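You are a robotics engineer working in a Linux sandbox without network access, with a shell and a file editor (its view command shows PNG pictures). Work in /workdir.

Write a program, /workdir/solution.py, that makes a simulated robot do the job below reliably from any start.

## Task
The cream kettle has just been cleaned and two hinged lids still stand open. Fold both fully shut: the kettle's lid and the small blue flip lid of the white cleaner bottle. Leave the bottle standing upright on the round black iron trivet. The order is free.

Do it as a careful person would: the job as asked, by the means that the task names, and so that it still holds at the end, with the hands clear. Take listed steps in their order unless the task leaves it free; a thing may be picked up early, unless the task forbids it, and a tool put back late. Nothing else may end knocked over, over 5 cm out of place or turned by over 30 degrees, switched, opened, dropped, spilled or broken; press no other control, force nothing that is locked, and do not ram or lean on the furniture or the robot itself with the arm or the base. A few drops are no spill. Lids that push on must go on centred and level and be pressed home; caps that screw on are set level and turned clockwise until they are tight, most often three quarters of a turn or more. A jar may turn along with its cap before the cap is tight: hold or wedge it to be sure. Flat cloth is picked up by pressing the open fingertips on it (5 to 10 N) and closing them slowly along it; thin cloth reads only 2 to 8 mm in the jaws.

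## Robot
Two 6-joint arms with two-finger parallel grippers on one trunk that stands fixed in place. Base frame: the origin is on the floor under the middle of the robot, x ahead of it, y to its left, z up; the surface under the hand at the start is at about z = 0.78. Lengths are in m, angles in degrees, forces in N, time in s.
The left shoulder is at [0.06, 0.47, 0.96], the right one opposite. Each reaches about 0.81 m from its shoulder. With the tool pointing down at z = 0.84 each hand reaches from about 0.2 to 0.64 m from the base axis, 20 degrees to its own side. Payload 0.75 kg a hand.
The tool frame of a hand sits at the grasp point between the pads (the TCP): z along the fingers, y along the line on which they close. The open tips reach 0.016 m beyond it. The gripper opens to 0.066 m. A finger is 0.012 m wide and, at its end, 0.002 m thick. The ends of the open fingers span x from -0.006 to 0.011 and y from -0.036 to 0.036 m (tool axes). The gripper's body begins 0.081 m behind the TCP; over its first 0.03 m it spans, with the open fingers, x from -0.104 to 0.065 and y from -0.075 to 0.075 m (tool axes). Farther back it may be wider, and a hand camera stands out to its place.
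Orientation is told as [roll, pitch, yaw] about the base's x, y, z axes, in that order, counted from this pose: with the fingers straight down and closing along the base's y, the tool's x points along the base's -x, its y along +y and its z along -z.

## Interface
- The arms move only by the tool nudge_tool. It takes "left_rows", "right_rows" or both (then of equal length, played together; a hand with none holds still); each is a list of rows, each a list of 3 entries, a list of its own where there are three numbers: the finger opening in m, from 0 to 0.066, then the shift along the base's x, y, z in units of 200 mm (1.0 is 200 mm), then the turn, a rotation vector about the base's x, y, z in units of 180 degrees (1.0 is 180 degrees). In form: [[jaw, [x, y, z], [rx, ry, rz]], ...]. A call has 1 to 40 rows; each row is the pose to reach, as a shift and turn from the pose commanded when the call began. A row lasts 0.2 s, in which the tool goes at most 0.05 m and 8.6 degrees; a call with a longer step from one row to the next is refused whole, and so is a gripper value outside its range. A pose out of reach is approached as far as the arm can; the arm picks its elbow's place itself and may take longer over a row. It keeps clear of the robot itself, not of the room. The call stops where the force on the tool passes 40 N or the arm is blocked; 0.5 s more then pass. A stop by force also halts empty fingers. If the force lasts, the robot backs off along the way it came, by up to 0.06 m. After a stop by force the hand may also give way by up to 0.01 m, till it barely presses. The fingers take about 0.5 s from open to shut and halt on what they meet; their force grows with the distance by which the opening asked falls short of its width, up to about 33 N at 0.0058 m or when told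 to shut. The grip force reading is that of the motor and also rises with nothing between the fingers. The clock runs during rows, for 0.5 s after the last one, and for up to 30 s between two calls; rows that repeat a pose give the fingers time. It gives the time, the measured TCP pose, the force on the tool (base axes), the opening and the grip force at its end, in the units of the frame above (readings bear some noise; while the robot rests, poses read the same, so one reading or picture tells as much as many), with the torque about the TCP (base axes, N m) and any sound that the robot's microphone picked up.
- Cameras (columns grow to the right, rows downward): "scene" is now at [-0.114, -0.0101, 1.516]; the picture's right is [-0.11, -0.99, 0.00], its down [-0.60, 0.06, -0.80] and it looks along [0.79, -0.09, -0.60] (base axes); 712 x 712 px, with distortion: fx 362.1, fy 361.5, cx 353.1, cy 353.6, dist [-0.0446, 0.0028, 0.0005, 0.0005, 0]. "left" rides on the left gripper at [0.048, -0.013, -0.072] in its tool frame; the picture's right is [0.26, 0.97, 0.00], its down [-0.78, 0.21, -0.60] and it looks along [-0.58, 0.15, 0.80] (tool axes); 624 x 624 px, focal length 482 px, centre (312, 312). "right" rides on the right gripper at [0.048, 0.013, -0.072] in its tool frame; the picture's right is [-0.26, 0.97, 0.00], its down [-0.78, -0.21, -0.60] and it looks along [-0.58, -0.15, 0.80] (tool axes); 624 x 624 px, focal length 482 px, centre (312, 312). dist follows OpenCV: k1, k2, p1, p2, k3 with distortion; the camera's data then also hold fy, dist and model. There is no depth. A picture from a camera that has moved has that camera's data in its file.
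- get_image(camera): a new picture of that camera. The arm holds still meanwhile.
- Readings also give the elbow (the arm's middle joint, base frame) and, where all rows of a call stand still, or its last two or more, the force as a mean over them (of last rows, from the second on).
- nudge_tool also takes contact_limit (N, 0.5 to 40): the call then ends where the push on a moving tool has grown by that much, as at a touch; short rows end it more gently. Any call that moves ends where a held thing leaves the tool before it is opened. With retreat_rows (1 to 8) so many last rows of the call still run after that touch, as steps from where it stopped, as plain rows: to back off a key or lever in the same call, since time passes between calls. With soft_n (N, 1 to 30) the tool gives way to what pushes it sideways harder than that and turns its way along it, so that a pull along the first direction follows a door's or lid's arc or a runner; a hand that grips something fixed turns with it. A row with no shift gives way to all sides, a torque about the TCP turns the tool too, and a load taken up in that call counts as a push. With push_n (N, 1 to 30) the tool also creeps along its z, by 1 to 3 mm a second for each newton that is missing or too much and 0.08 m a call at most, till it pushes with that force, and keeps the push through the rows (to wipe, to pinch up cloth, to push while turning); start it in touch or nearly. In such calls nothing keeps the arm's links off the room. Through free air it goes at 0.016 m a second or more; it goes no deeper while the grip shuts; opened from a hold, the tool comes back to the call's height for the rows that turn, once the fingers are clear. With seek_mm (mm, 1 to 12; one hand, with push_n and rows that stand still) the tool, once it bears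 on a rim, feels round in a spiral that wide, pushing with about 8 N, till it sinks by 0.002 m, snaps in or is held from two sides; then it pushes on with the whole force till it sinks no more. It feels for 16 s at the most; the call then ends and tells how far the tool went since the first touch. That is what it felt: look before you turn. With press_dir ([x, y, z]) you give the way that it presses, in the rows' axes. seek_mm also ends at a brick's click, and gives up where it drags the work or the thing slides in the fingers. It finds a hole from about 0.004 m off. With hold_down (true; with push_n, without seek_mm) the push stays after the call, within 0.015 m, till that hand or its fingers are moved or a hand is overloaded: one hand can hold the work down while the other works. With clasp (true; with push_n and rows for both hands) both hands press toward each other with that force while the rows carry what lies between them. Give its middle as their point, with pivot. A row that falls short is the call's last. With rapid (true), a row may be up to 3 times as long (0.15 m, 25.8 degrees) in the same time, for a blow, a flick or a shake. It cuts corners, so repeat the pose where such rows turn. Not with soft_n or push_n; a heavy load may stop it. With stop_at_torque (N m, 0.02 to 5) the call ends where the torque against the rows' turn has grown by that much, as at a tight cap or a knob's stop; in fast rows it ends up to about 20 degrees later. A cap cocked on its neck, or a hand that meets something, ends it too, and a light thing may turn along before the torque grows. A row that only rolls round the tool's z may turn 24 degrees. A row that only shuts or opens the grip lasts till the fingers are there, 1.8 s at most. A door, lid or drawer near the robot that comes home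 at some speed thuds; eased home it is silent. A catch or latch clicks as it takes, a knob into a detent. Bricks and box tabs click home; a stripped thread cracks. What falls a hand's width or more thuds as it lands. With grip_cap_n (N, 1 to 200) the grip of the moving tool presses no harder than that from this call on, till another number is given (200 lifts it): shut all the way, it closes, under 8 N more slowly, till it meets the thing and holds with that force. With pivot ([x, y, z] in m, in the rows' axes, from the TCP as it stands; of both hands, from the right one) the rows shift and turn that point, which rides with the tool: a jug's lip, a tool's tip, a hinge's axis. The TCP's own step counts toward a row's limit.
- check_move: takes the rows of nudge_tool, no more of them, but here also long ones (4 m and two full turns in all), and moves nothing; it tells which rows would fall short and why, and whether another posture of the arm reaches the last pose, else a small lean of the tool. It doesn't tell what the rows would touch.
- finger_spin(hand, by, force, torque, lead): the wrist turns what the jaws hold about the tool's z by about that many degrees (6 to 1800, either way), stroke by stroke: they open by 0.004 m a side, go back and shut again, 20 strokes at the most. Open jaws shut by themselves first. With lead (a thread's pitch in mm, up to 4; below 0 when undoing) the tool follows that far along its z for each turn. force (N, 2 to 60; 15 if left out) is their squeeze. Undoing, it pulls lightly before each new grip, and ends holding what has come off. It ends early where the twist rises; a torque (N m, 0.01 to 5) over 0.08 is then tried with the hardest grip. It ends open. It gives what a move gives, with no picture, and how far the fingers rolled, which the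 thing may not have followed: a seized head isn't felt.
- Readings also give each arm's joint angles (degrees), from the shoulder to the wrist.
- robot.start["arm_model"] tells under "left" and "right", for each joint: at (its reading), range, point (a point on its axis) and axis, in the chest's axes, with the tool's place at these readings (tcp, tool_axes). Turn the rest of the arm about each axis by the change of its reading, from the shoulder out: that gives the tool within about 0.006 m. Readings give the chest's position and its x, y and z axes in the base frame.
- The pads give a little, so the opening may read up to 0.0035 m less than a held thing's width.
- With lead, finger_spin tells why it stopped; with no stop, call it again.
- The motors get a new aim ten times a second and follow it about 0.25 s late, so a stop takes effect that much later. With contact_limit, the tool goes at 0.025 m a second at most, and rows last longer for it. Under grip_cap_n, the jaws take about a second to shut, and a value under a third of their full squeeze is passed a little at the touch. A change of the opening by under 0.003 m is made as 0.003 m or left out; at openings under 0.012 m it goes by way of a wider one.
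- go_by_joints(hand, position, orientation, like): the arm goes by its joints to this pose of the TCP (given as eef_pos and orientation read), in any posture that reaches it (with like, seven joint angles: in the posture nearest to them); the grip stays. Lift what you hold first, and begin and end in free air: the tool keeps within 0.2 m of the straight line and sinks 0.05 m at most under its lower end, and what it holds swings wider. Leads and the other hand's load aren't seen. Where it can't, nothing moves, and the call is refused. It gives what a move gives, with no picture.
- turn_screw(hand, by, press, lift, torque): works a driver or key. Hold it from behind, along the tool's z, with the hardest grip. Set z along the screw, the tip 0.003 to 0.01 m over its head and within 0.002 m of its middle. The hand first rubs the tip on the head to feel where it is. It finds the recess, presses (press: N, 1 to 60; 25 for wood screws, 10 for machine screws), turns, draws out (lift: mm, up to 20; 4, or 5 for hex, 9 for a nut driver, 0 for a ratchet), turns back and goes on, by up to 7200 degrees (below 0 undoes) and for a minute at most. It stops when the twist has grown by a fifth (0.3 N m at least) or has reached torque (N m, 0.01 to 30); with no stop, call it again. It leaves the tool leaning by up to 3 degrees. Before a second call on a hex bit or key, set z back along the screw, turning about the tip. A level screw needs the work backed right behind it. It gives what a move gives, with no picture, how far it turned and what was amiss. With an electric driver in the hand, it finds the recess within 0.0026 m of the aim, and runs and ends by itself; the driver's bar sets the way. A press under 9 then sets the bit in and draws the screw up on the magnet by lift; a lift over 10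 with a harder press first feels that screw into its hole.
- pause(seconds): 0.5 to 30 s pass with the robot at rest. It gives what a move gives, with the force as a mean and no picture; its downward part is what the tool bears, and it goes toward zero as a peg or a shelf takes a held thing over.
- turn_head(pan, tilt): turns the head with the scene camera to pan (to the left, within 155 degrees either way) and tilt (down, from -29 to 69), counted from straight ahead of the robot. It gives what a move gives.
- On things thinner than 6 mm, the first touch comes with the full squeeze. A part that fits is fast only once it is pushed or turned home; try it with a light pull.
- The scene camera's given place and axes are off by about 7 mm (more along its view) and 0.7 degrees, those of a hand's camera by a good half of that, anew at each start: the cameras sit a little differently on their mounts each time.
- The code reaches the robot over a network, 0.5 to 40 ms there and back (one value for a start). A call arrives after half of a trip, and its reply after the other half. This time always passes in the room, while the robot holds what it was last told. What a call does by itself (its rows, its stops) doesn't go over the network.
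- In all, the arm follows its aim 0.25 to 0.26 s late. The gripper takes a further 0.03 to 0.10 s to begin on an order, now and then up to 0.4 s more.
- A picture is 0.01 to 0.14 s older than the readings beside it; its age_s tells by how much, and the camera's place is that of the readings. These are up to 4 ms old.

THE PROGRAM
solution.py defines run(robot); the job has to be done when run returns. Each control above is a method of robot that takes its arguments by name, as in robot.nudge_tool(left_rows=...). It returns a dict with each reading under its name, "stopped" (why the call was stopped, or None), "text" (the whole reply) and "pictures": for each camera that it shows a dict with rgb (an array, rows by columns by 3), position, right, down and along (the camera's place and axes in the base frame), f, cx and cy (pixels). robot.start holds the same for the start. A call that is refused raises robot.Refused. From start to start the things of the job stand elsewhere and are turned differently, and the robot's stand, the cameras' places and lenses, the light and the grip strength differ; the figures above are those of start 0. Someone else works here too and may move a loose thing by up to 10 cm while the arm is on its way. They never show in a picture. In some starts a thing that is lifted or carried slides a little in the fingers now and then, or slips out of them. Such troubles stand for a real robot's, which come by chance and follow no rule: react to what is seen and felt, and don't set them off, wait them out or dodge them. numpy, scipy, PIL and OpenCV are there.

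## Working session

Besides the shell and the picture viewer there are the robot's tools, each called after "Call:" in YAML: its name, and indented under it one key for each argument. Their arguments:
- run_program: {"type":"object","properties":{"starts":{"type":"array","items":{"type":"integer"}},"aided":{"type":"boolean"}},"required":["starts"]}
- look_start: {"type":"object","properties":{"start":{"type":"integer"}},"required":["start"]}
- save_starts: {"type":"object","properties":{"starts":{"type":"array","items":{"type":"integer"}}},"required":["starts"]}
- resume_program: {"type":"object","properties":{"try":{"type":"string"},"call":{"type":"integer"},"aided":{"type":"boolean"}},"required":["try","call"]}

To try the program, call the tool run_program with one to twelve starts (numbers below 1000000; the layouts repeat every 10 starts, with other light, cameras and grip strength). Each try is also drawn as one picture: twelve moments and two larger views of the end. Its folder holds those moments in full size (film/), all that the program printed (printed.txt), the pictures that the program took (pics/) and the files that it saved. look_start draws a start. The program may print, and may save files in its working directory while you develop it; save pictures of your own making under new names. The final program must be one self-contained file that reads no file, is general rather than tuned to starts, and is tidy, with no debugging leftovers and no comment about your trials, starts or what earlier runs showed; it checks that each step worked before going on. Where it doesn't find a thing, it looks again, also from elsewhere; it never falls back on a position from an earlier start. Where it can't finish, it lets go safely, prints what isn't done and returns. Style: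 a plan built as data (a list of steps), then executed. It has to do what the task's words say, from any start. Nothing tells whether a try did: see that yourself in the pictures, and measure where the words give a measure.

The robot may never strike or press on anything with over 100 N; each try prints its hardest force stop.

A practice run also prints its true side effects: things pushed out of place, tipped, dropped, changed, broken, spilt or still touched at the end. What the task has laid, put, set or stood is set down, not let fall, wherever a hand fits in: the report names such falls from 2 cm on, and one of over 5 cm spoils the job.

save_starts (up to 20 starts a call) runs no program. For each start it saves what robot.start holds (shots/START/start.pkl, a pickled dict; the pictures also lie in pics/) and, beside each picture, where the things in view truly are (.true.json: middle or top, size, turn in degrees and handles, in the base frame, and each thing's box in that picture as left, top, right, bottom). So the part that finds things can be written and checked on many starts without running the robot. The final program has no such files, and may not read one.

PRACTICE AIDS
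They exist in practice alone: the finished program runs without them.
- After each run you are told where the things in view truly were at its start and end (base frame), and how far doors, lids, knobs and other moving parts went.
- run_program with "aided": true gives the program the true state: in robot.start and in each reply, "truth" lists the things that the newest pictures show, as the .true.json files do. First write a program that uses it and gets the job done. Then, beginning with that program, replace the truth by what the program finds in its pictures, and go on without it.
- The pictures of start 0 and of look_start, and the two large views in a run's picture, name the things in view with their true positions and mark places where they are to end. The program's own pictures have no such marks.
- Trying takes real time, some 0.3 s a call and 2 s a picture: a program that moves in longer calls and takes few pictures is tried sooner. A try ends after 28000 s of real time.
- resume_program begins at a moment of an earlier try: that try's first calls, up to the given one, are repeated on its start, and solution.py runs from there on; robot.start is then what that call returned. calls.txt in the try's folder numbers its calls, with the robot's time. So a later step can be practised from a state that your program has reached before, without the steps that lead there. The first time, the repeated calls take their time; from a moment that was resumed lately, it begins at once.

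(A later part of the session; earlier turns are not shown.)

View /workdir/m0.png

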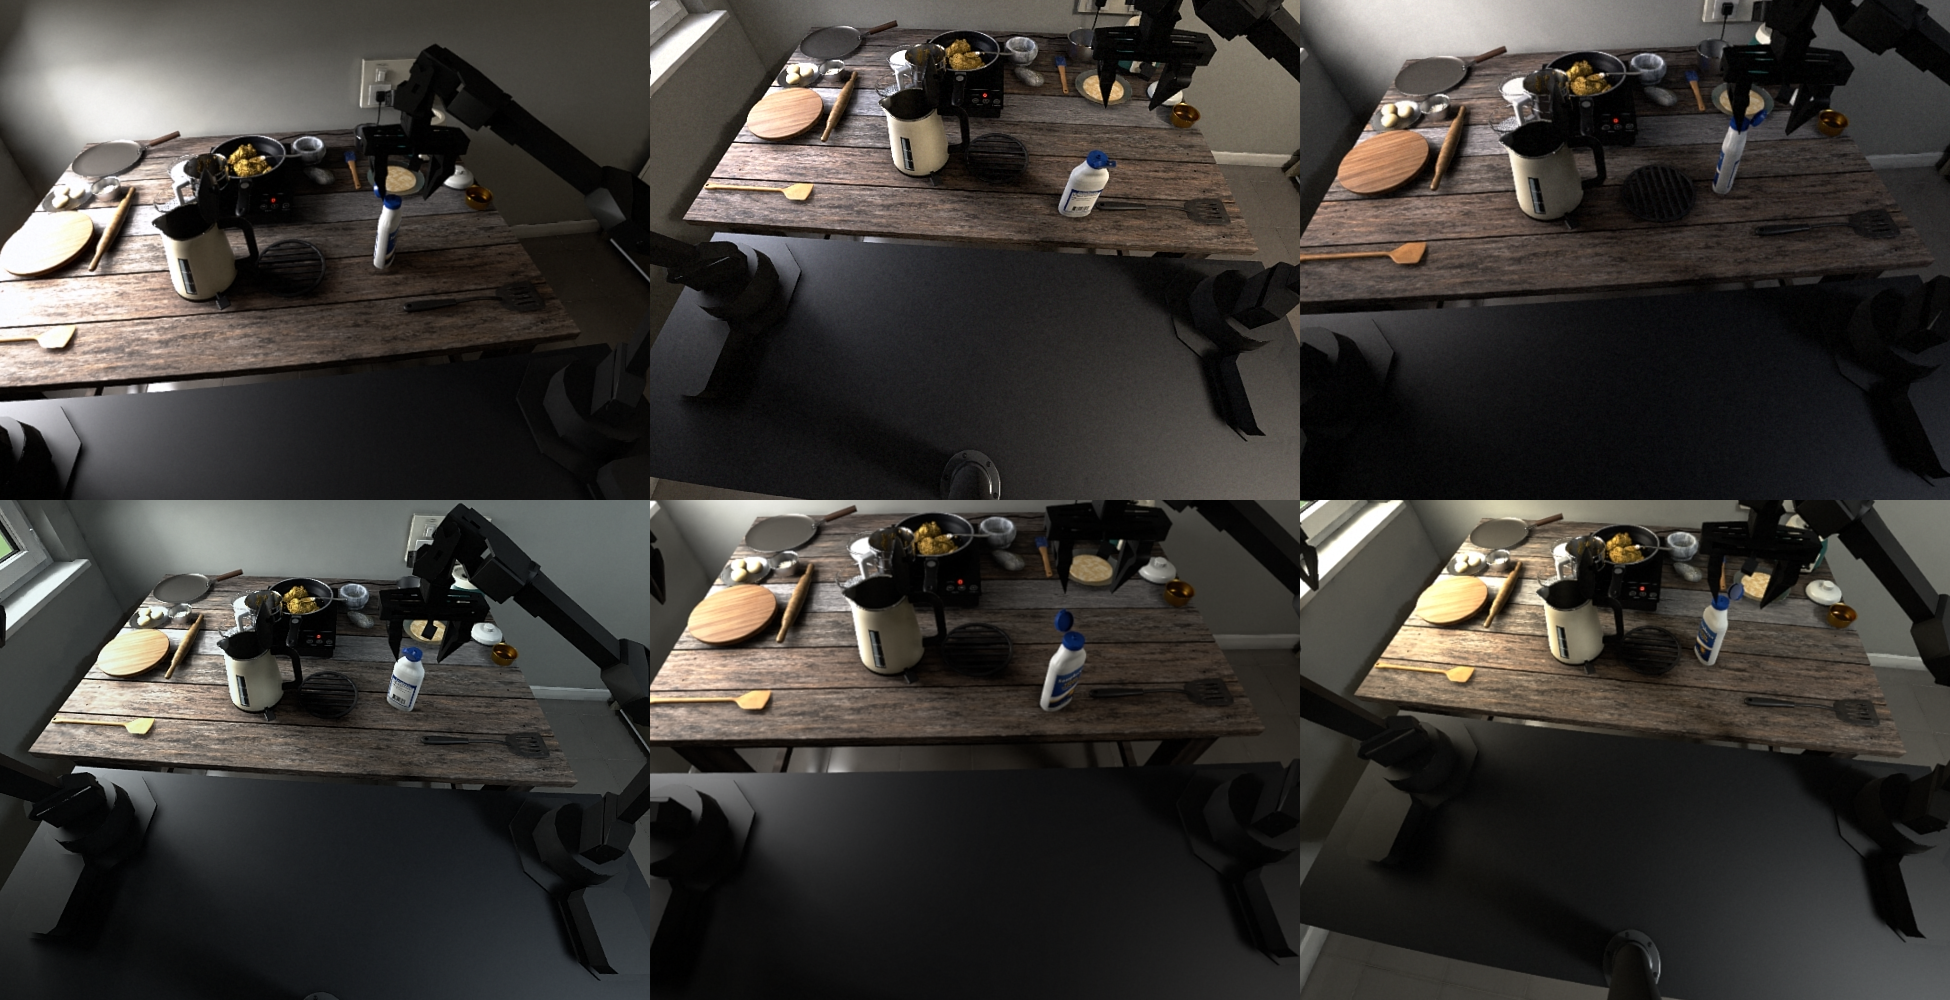

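View /workdir/m1.png

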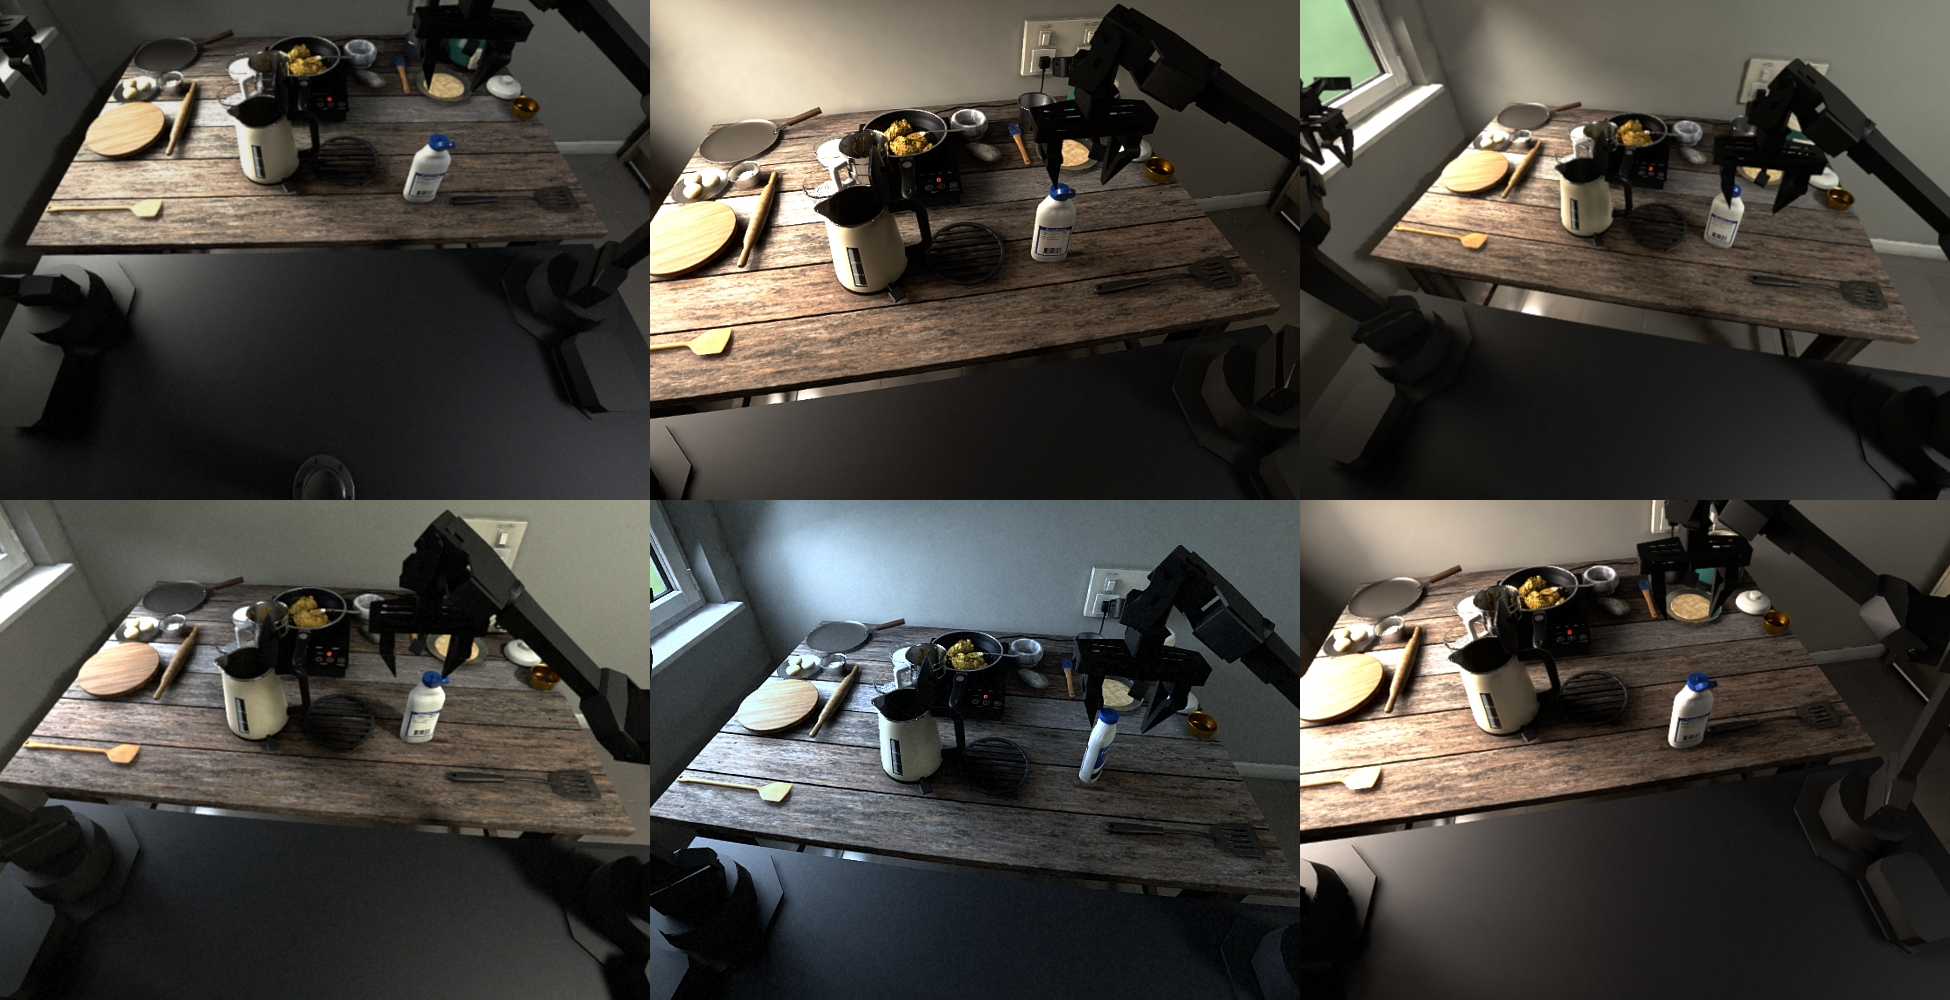

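```bash
cd /workdir; python3 -c "
from PIL import Image
import numpy as np
im=Image.new('RGB',(2000,800))
for i,s in enumerate(range(10)):
    im.paste(Image.open(f'shots/{s}/pics/000_right.png').resize((400,400)),((i%5)*400,(i//5)*400))
im.save('m0.png')
a=np.array(Image.open('shots/7/pics/000_scene.png').crop((170,270,470,500)).resize((1500,1150),Image.BICUBIC)).astype(float)
Image.fromarray((255*(a/255)**0.55).astype('uint8')).save('m1.png')
a=np.array(Image.open('shots/15/pics/000_left.png').resize((1000,1000),Image.BICUBIC)).astype(float)
Image.fromarray((255*(a/255)**0.6).astype('uint8')).save('m2.png')
"
```

```text
(no output)
```

View /workdir/m0.png

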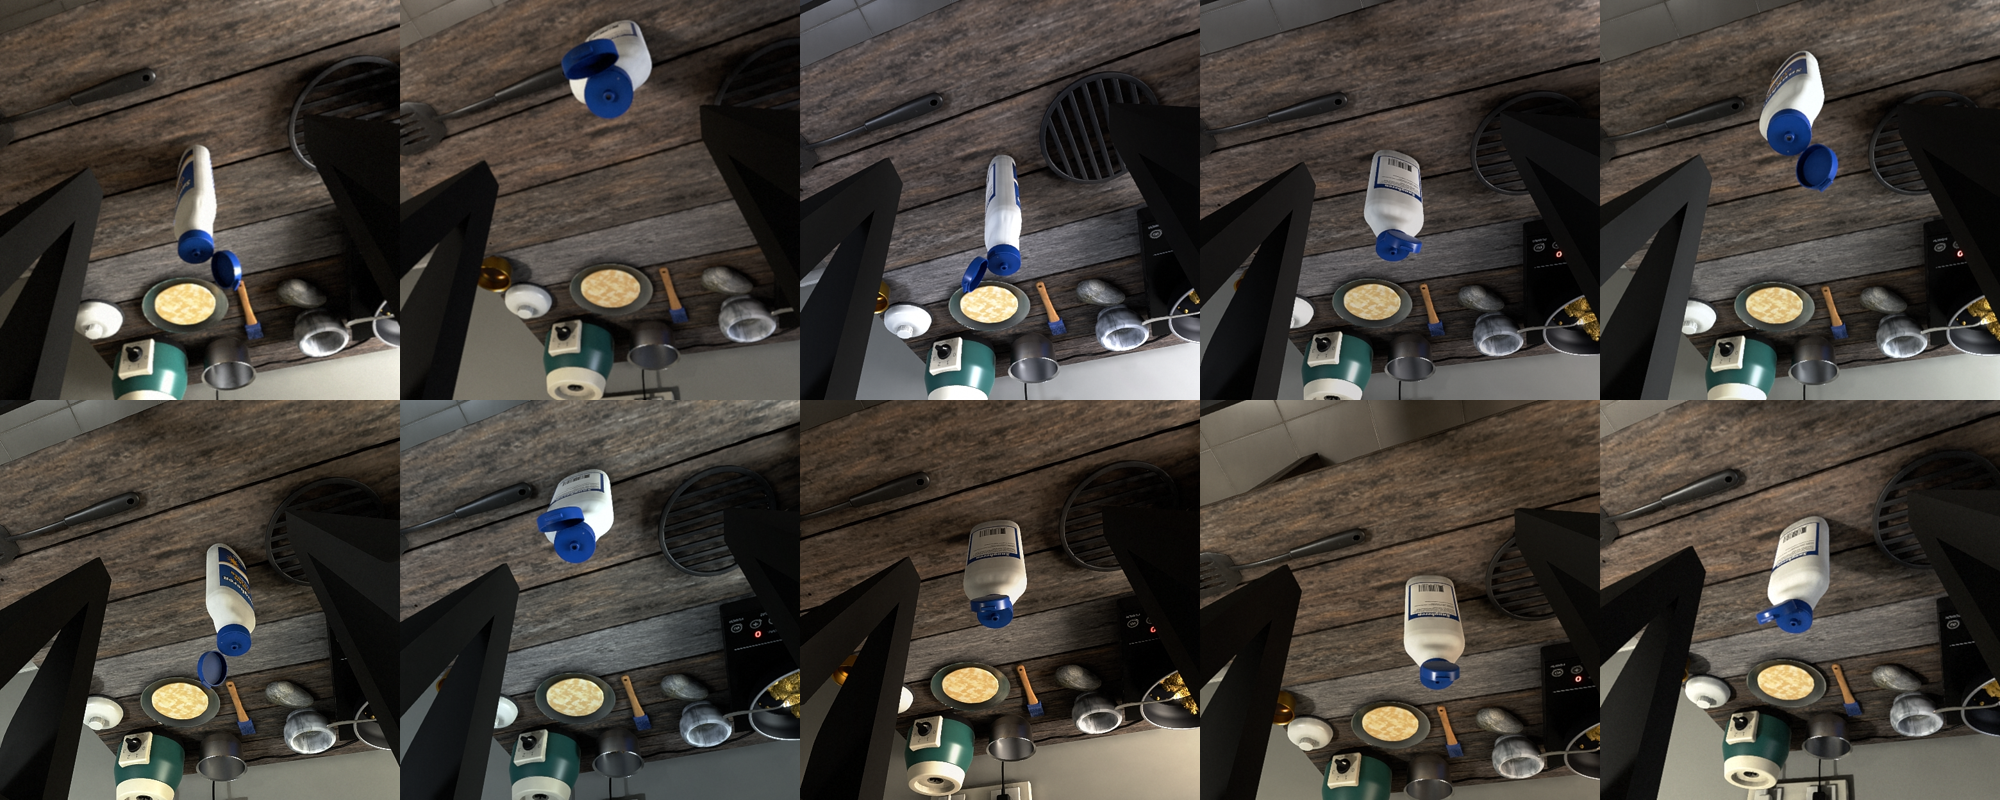

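View /workdir/m1.png

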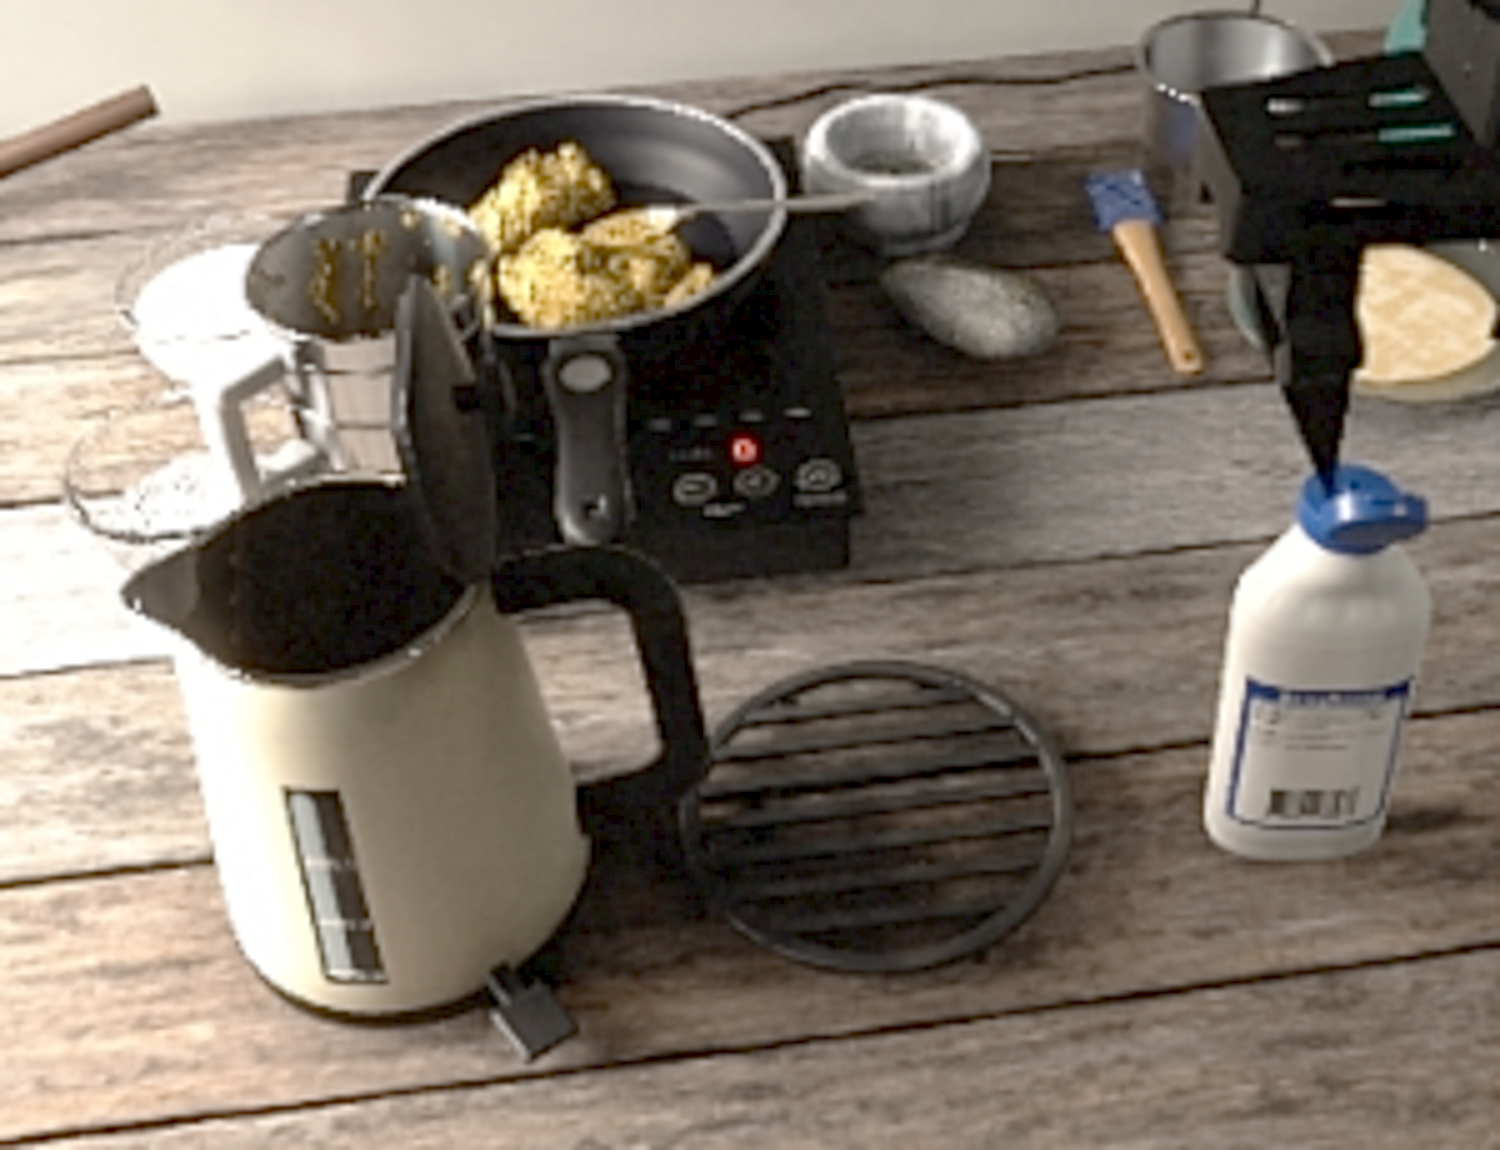

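View /workdir/m2.png

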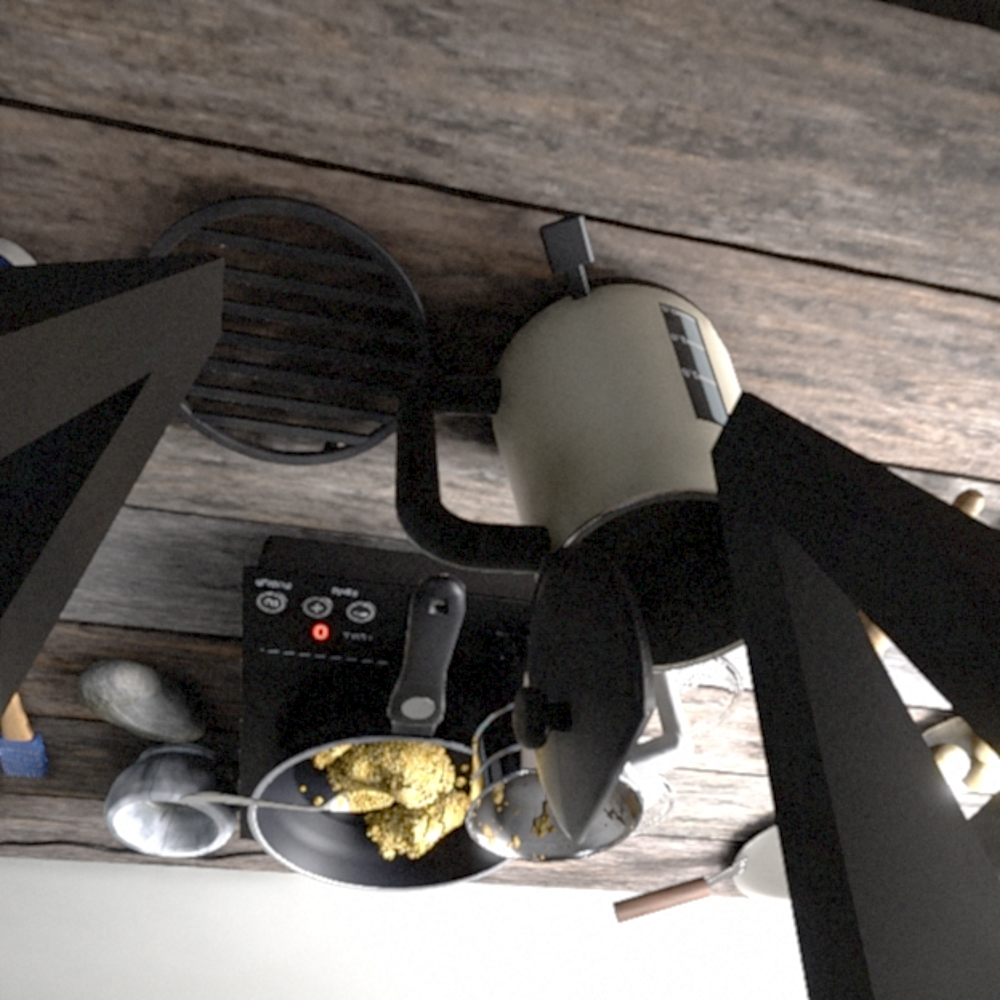

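```bash
mkdir -p /workdir/dev; cd /workdir; cat > dev/util.py <<'E'
import numpy as np, json, pickle, cv2
from PIL import Image
def proj(c,P):
    P=np.atleast_2d(np.array(P,float))-np.array(c['position'])
    x=P@np.array(c['right']); y=P@np.array(c['down']); z=P@np.array(c['along'])
    x=x/z;y=y/z
    if 'dist' in c:
        k1,k2,p1,p2,k3=c['dist']; r=x*x+y*y; g=1+k1*r+k2*r*r+k3*r**3
        x,y=x*g+2*p1*x*y+p2*(r+2*x*x), y*g+p1*(r+2*y*y)+2*p2*x*y
    return np.c_[c['cx']+c['f']*x, c['cy']+c.get('fy',c['f'])*y]
def load(s):
    d=pickle.load(open(f'/workdir/shots/{s}/start.pkl','rb'))
    t={}
    for x in json.load(open(f'/workdir/shots/{s}/pics/000_scene.true.json'))['things']: t.setdefault(x['name'],x)
    return d,t
def gam(a,g=0.6): return (255*(a/255.)**g).astype('uint8')
def circ(c,r,n=48):
    a=np.linspace(0,2*np.pi,n); return np.c_[c[0]+r*np.cos(a),c[1]+r*np.sin(a),np.full(n,c[2])]
def poly(im,p,col=(0,255,0),k=1):
    cv2.polylines(im,[np.int32(np.round(p*k*16))],False,col,1,cv2.LINE_AA,4)
def mont(ims,cols,path,size=None):
    if size: ims=[cv2.resize(i,size,interpolation=cv2.INTER_AREA) for i in ims]
    h=max(i.shape[0] for i in ims); w=max(i.shape[1] for i in ims); rows=(len(ims)+cols-1)//cols
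    o=np.zeros((rows*h,cols*w,3),'uint8')
    for k,i in enumerate(ims):
        if i.ndim==2: i=np.dstack([i]*3)
        o[(k//cols)*h:(k//cols)*h+i.shape[0],(k%cols)*w:(k%cols)*w+i.shape[1]]=i
    Image.fromarray(o).save(path)
E
cat > dev/t1.py <<'E'
from util import *
ims=[]
for s in range(12):
    d,t=load(s)
    c=d['pictures']['right']; im=gam(c['rgb']).copy()
    b=t['cream cleaner']['centre']
    poly(im,proj(c,circ([b[0],b[1],0.985],0.02)))
    poly(im,proj(c,circ(t['trivet']['top'],0.09)))
    ims.append(im)
mont(ims,4,'/workdir/m0.png',(480,480))
E
cd dev; python3 t1.py
```

```text
(no output)
```

View /workdir/m0.png

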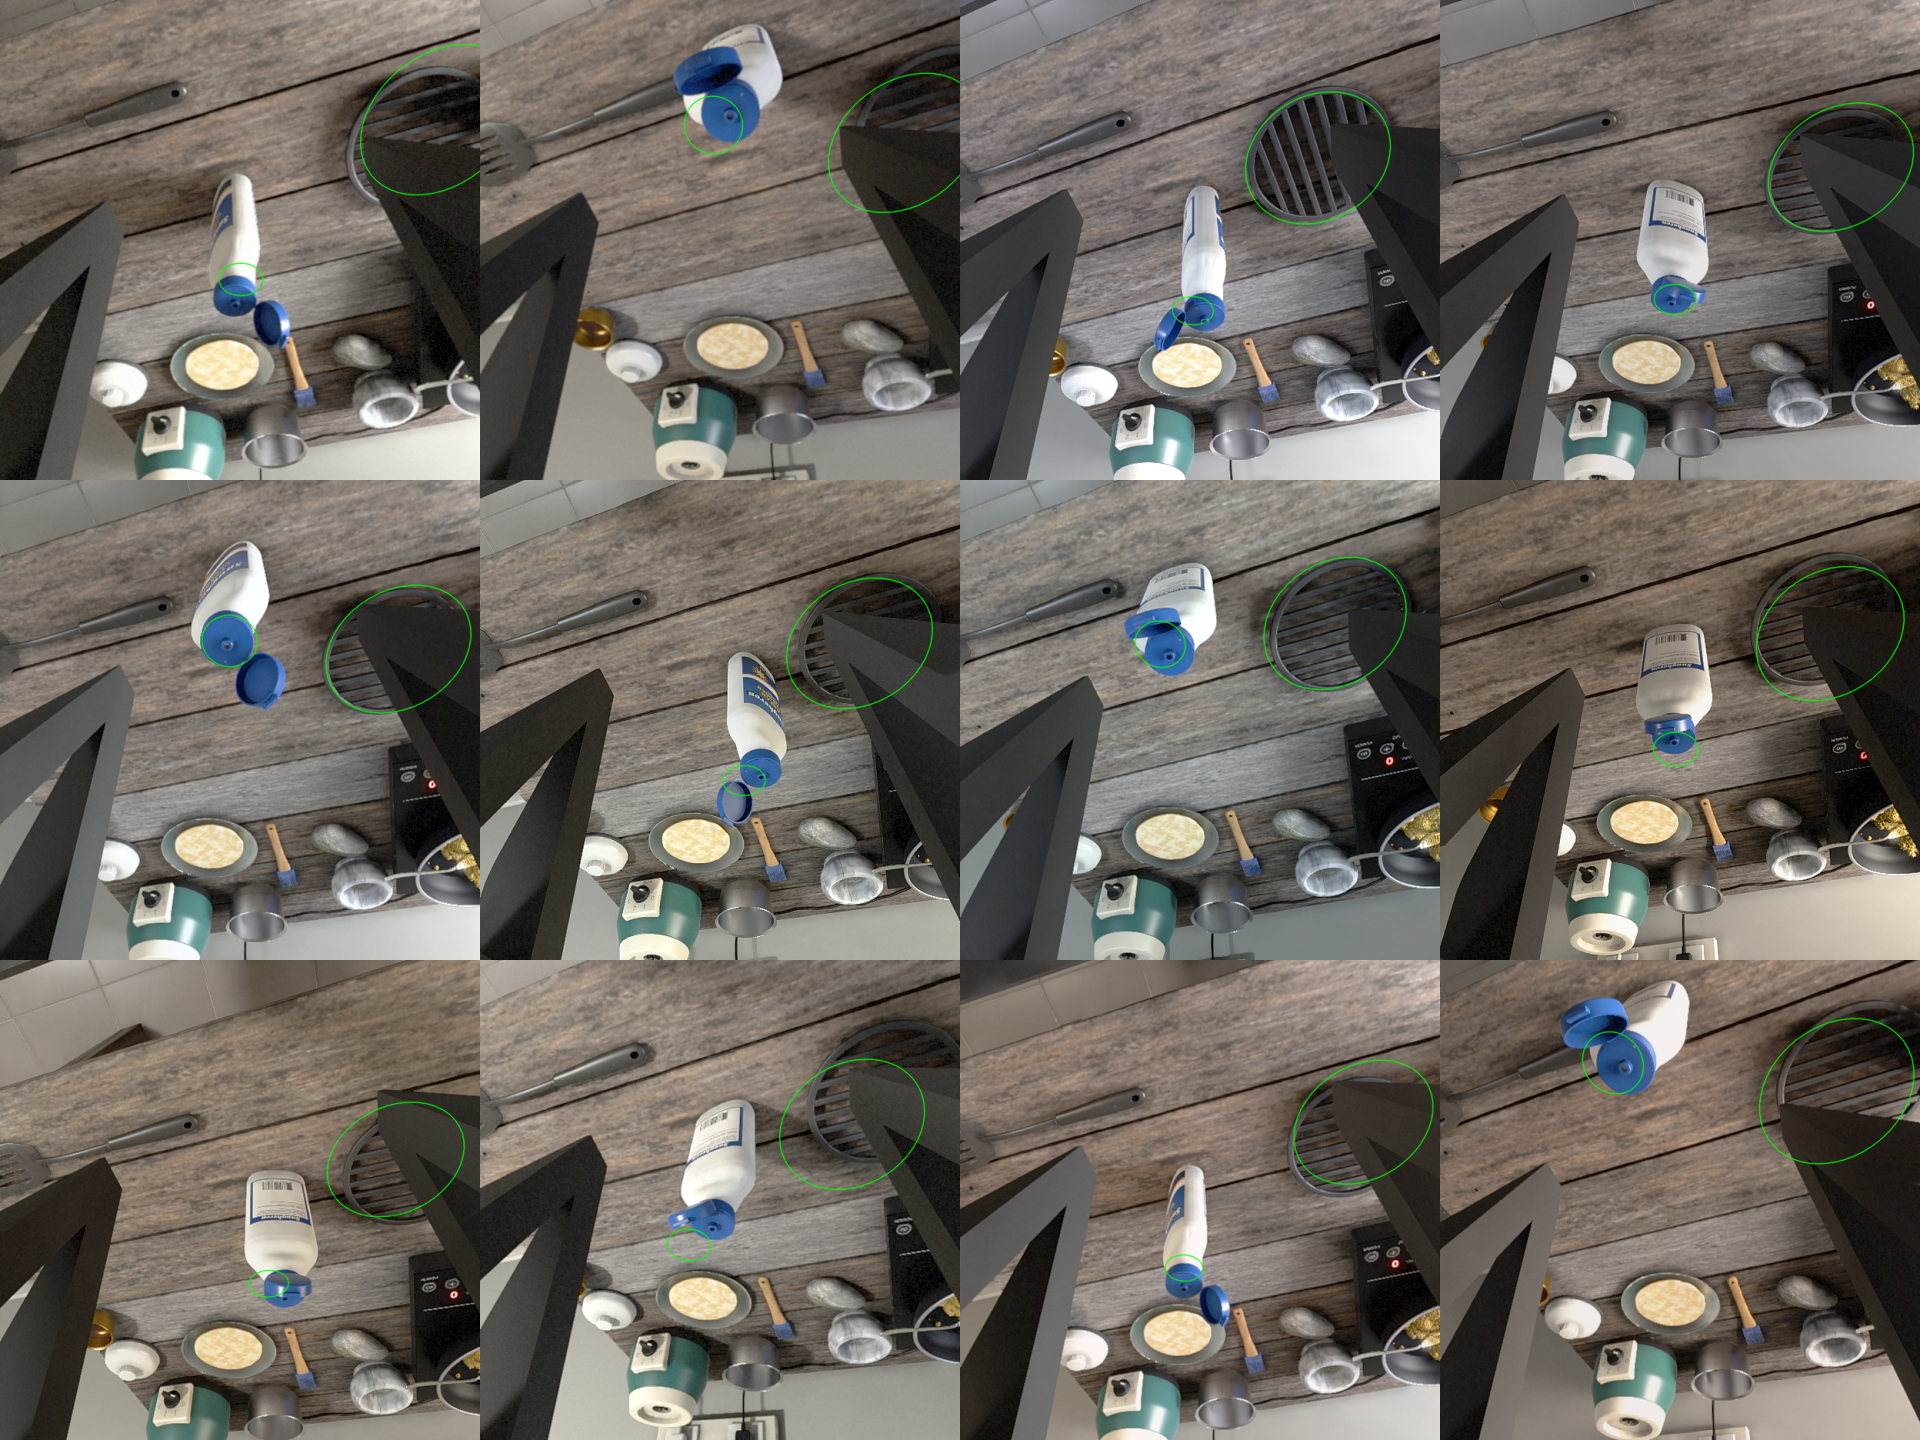

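```bash
cd /workdir; cat > dev/lib0.py <<'E'
import numpy as np, pickle, time
from scipy.spatial.transform import Rotation as Rot
R0=np.diag([-1.,1,-1])
def rot(v): return Rot.from_rotvec(v).as_matrix()
def rvec(R): return Rot.from_matrix(R).as_rotvec()
def ori2R(o): return Rot.from_euler('xyz',o,degrees=True).as_matrix()@R0
def R2ori(R): return Rot.from_matrix(R@R0).as_euler('xyz',degrees=True)
def aim(az,lean,roll=0):
    """tool leaning `lean` deg from straight down toward azimuth az; roll 0: camera under/behind, 180: camera on top"""
    return rot([0,0,np.radians(az)])@rot([0,-np.radians(lean),0])@R0@rot([0,0,np.radians(roll)])
SH={'left':np.array([.06,.47,.96]),'right':np.array([.06,-.47,.96])}
def azim(h,p): return np.degrees(np.arctan2(p[1]-SH[h][1],p[0]-SH[h][0]))
class Bot:
    def __init__(s,robot):
        s.r=robot; s.st=robot.start; s.log=[]; s.n=0; s.truth=robot.start.get('truth')
        s.jaw={h:min(0.066,s.st[h+'_opening']) for h in SH}
    def upd(s,r,tag=''):
        s.st={**s.st,**r}
        if r.get('truth'): s.truth=r['truth']
        return r
    def T(s,name):
        return [t for t in s.truth if t['name']==name][0]
    def pose(s,h): return np.array(s.st[h+'_eef_pos']),ori2R(s.st[h+'_orientation'])
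    def rows(s,h,way,jaw=None,step=0.03,turn=7.):
        p0,Q0=s.pose(h); rows=[]; a,A=p0,Q0
        if jaw is not None: s.jaw[h]=jaw
        for p,R in way:
            p=np.array(p,float); R=A if R is None else R
            w=rvec(R@A.T); n=max(1,int(np.ceil(max(np.linalg.norm(p-a)/step,np.degrees(np.linalg.norm(w))/turn))))
            for k in range(1,n+1):
                f=k/n
                rows.append([s.jaw[h],list((a+(p-a)*f-p0)/0.2),list(rvec(rot(w*f)@A@Q0.T)/np.pi)])
            a,A=p,R
        return rows
    def path(s,h,way,jaw=None,step=0.03,turn=7.,hold=0,**kw):
        rows=s.rows(h,way,jaw,step,turn); rows+= [rows[-1]]*hold
        return s.upd(s.r.nudge_tool(**{h+'_rows':rows},**kw))
    def move(s,h,p,R=None,**kw): return s.path(h,[(p,R)],**kw)
    def goto(s,h,p,R,tol=0.002,**kw):
        for k in range(3):
            r=s.move(h,p,R,**kw)
            if r['stopped'] or np.linalg.norm(s.pose(h)[0]-p)<tol: break
        return r
    def joints(s,h,p,R,like=None):
        kw={} if like is None else {'like':list(like)}
        return s.upd(s.r.go_by_joints(hand=h,position=list(map(float,p)),orientation=list(map(float,R2ori(R))),**kw))
    def pic(s,cam,tag=''):
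        r=s.upd(s.r.get_image(camera=cam)); s.log.append((tag,cam,dict(s.st))); return r['pictures'][cam]
    def show(s,h,tag=''):
        print(tag,h,s.st['time'],s.st[h+'_eef_pos'],s.st[h+'_orientation'],'F',s.st[h+'_force'],'q',s.st[h+'_joint angles'],'open',s.st[h+'_opening'],s.st['stopped'])
    def save(s): pickle.dump(s.log,open('log.pkl','wb'))
E
cat > dev/e1.py <<'E'
def run(robot):
    b=Bot(robot)
    try:
        r=b.move('right',[0.3,-0.3,1.15],aim(20,0)); print(r['text']); print(r.keys(), list(r['pictures']))
        r=b.r.get_image(camera='right'); print(r['text']); print(r.keys())
        r=b.upd(b.r.turn_head(pan=0,tilt=48)); print(r['text']); print(list(r['pictures']))
        b.pic('scene')
        for p,lean,roll in [([0.3,-0.3,1.15],0,0),([0.3,-0.3,1.15],0,60),([0.3,-0.3,1.15],20,120),([0.35,-0.3,1.15],45,170),([0.4,-0.2,1.15],45,170),([0.42,-0.05,1.15],50,170),([0.42,-0.05,1.05],60,170),([0.35,-0.1,1.05],80,170),([0.35,-0.3,1.1],60,90),([0.35,-0.3,1.1],30,0)]:
            p=np.array(p); R=aim(azim('right',p),lean,roll)
            r=b.move('right',p,R); b.show('right',str((p,R2ori(R).round(1))))
            b.pic('right'); b.pic('scene')
        for p,lean,roll in [([0.3,0.3,1.2],0,0),([0.33,0.2,1.2],0,0),([0.35,0.3,1.2],20,-90),([0.45,0.3,1.2],40,-170),([0.47,0.15,1.2],45,-170),([0.4,0.3,1.1],70,-170)]:
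            p=np.array(p); R=aim(azim('left',p),lean,roll)
            r=b.move('left',p,R); b.show('left',str((p,R2ori(R).round(1))))
            b.pic('left')
    finally: b.save()
E
cat dev/lib0.py dev/e1.py > solution.py
```

```text
(no output)
```

Call:
run_program:
  starts: [0]
  aided: true

```text
start 0: the program ran to its end; ended at 34 s after 46 calls; force stops 0; side effects: none; picture: runs/002_start0/film.png
truly, at the start (base frame, m): kettle lid middle [0.471, 0.177, 1.036], turned to 82.0 degrees (shut 0.0, open 82.0); cream cleaner flip lid middle [0.5, -0.196, 1.002], turned to 120.0 degrees (shut 0.0, open 150.0); cream cleaner middle [0.482, -0.224, 0.883], turned -33.0 degrees; trivet top [0.47, 0.02, 0.798], turned -90.0 degrees; wooden spatula middle [0.33, 0.65, 0.786], turned -90.0 degrees; turner middle [0.33, -0.4, 0.79], turned -90.0 degrees
truly, at the end (base frame, m): kettle lid middle [0.471, 0.177, 1.036], turned to 82.0 degrees (shut 0.0, open 82.0); cream cleaner flip lid middle [0.5, -0.196, 1.002], turned to 120.0 degrees (shut 0.0, open 150.0); cream cleaner middle [0.482, -0.224, 0.883], turned -33.0 degrees; trivet top [0.47, 0.02, 0.798], turned -90.0 degrees; kettle middle [0.47, 0.199, 0.878], turned -90.0 degrees; kettle switch middle [0.373, 0.175, 0.802], turned to 0.0 degrees (shut 0.0, open 14.0); turner middle [0.33, -0.4, 0.79], turned -90.0 degrees; trivet middle [0.47, 0.02, 0.789], turned -90.0 degrees; mixer jar middle [0.675, 0.246, 0.903], turned 132.0 degrees; hob minus key middle [0.648, 0.088, 0.84], slid to -0.0 (shut 0.0, open 0.002); hob power key middle [0.648, 0.025, 0.84], slid to -0.0 (shut 0.0, open 0.002); hob plus key middle [0.648, 0.057, 0.84], slid to -0.0 (shut 0.0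, open 0.002); coconut bowl middle [0.723, 0.35, 0.807], turned -90.0 degrees
truly, parts that move: kettle lid turns from 0 (shut) to 82 (open) degrees: 82 at the start, 82 to 82 on the way, 82 at the end; cream cleaner flip lid turns from 0 (shut) to 150 (open) degrees: 120 at the start, 120 to 120 on the way, 120 at the end; hob power key slides from 0 (shut) to 2 (open) mm: -0 at the start, -0 to -0 on the way, -0 at the end; hob plus key slides from 0 (shut) to 2 (open) mm: -0 at the start, -0 to -0 on the way, -0 at the end; hob minus key slides from 0 (shut) to 2 (open) mm: -0 at the start, -0 to -0 on the way, -0 at the end; kettle switch turns from 0 (shut) to 14 (open) degrees: 0 at the start, 0 to 0 on the way, 0 at the end
 -0.3011, 1.1488] [10.4, 43.3, -136.0] F [9.2, 3.4, 6.1] q [31.2, -30.6, 0.0, 112.3, -1.8, 53.9, 171.7] open 0.0661 None
(array([ 0.4 , -0.2 ,  1.15]), array([   9.9,   44.1, -127.5])) right 12.5 [0.3963, -0.2043, 1.1507] [10.0, 44.6, -128.0] F [-8.0, -6.8, -6.4] q [38.5, -13.6, 0.0, 98.8, -0.5, 49.4, 170.7] open 0.0661 None
(array([ 0.42, -0.05,  1.15]), array([  11.7,   49. , -115.3])) right 14.3 [0.421, -0.0489, 1.1483] [11.7, 48.7, -115.2] F [-9.3, -11.1, -6.5] q [49.4, 8.6, 0.0, 75.7, 0.0, 45.9, 169.9] open 0.0661 None
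(array([ 0.42, -0.05,  1.05]), array([  16.7,   58.5, -111.2])) right 15.7 [0.4217, -0.0463, 1.0446] [16.2, 57.8, -111.6] F [7.5, 7.2, 2.3] q [49.5, 8.5, 0.0, 101.2, -0.3, 11.1, 170.3] open 0.0661 None
(array([ 0.35, -0.1 ,  1.05]), array([ 44.6,  75.9, -82.7])) right 16.8 [0.3516, -0.0985, 1.0489] [44.4, 75.4, -82.6] F [9.0, 10.0, -3.3] q [51.7, -4.6, 0.0, 131.2, -0.7, -26.3, 170.2] open 0.0661 None
(array([ 0.35, -0.3 ,  1.1 ]), array([ 60. ,  -0. , -59.6])) right 18.2 [0.3478, -0.1603, 1.0689] [59.1, 52.7, -65.6] F [8.7, 9.4, -0.7] q [44.9, -17.9, 0.0, 134.2, -30.0, -9.4, 175.0] open 0.0661 None
(array([ 0.35, -0.3 ,  1.1 ]), array([  0. , -30. ,  30.4])) right 19.0 [0.3465, -0.1615, 1.0677] [59.5, 51.9, -65.1] F [9.5, 8.9, -1.5] q [44.9, -18.2, 0.0, 134.5, -30.3, -9.3, 174.4] open 0.0661 None
(array([0.3, 0.3, 1.2]), array([  0. ,   0. , -35.3])) left 21.9 [0.2994, 0.3018, 1.1986] [0.4, -0.1, -35.0] F [-9.9, 7.9, -15.1] q [35.4, -6.8, 0.0, 70.4, -0.4, 116.4, 0.1] open 0.0661 None
(array([0.33, 0.2 , 1.2 ]), array([  0.,   0., -45.])) left 23.4 [0.3311, 0.1988, 1.2001] [0.2, 0.1, -44.7] F [-14.2, 14.2, -20.6] q [45.1, 14.5, 0.0, 42.2, -0.2, 123.4, 0.2] open 0.0661 None
(array([0.35, 0.3 , 1.2 ]), array([-20. ,  -0. ,  59.6])) left 27.1 [0.3528, 0.295, 1.1963] [-18.6, -0.7, 58.7] F [10.3, -7.9, 12.7] q [31.2, -10.8, 0.0, 77.3, -0.6, 94.9, 89.6] open 0.0661 None
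(array([0.45, 0.3 , 1.2 ]), array([ -8.3,  39.3, 143.5])) left 30.4 [0.4457, 0.3047, 1.2068] [-9.6, 38.6, 143.9] F [-1.8, 1.0, 3.9] q [24.2, -9.8, 0.0, 81.3, -2.2, 68.9, 171.5] open 0.0661 None
(array([0.47, 0.15, 1.2 ]), array([ -9.9,  44.1, 128. ])) left 32.1 [0.4701, 0.1515, 1.1927] [-9.1, 43.0, 129.2] F [-13.9, 10.8, -11.1] q [37.9, 6.6, 0.0, 66.9, -0.2, 62.7, 170.6] open 0.0661 None
(array([0.4, 0.3, 1.1]), array([-25.5,  67.7, 126.2])) left 34.1 [0.4025, 0.2957, 1.1009] [-26.6, 67.4, 124.6] F [10.7, -5.7, 3.8] q [26.9, -28.6, 0.0, 134.6, 0.7, 4.1, 168.7] open 0.0661 None
```

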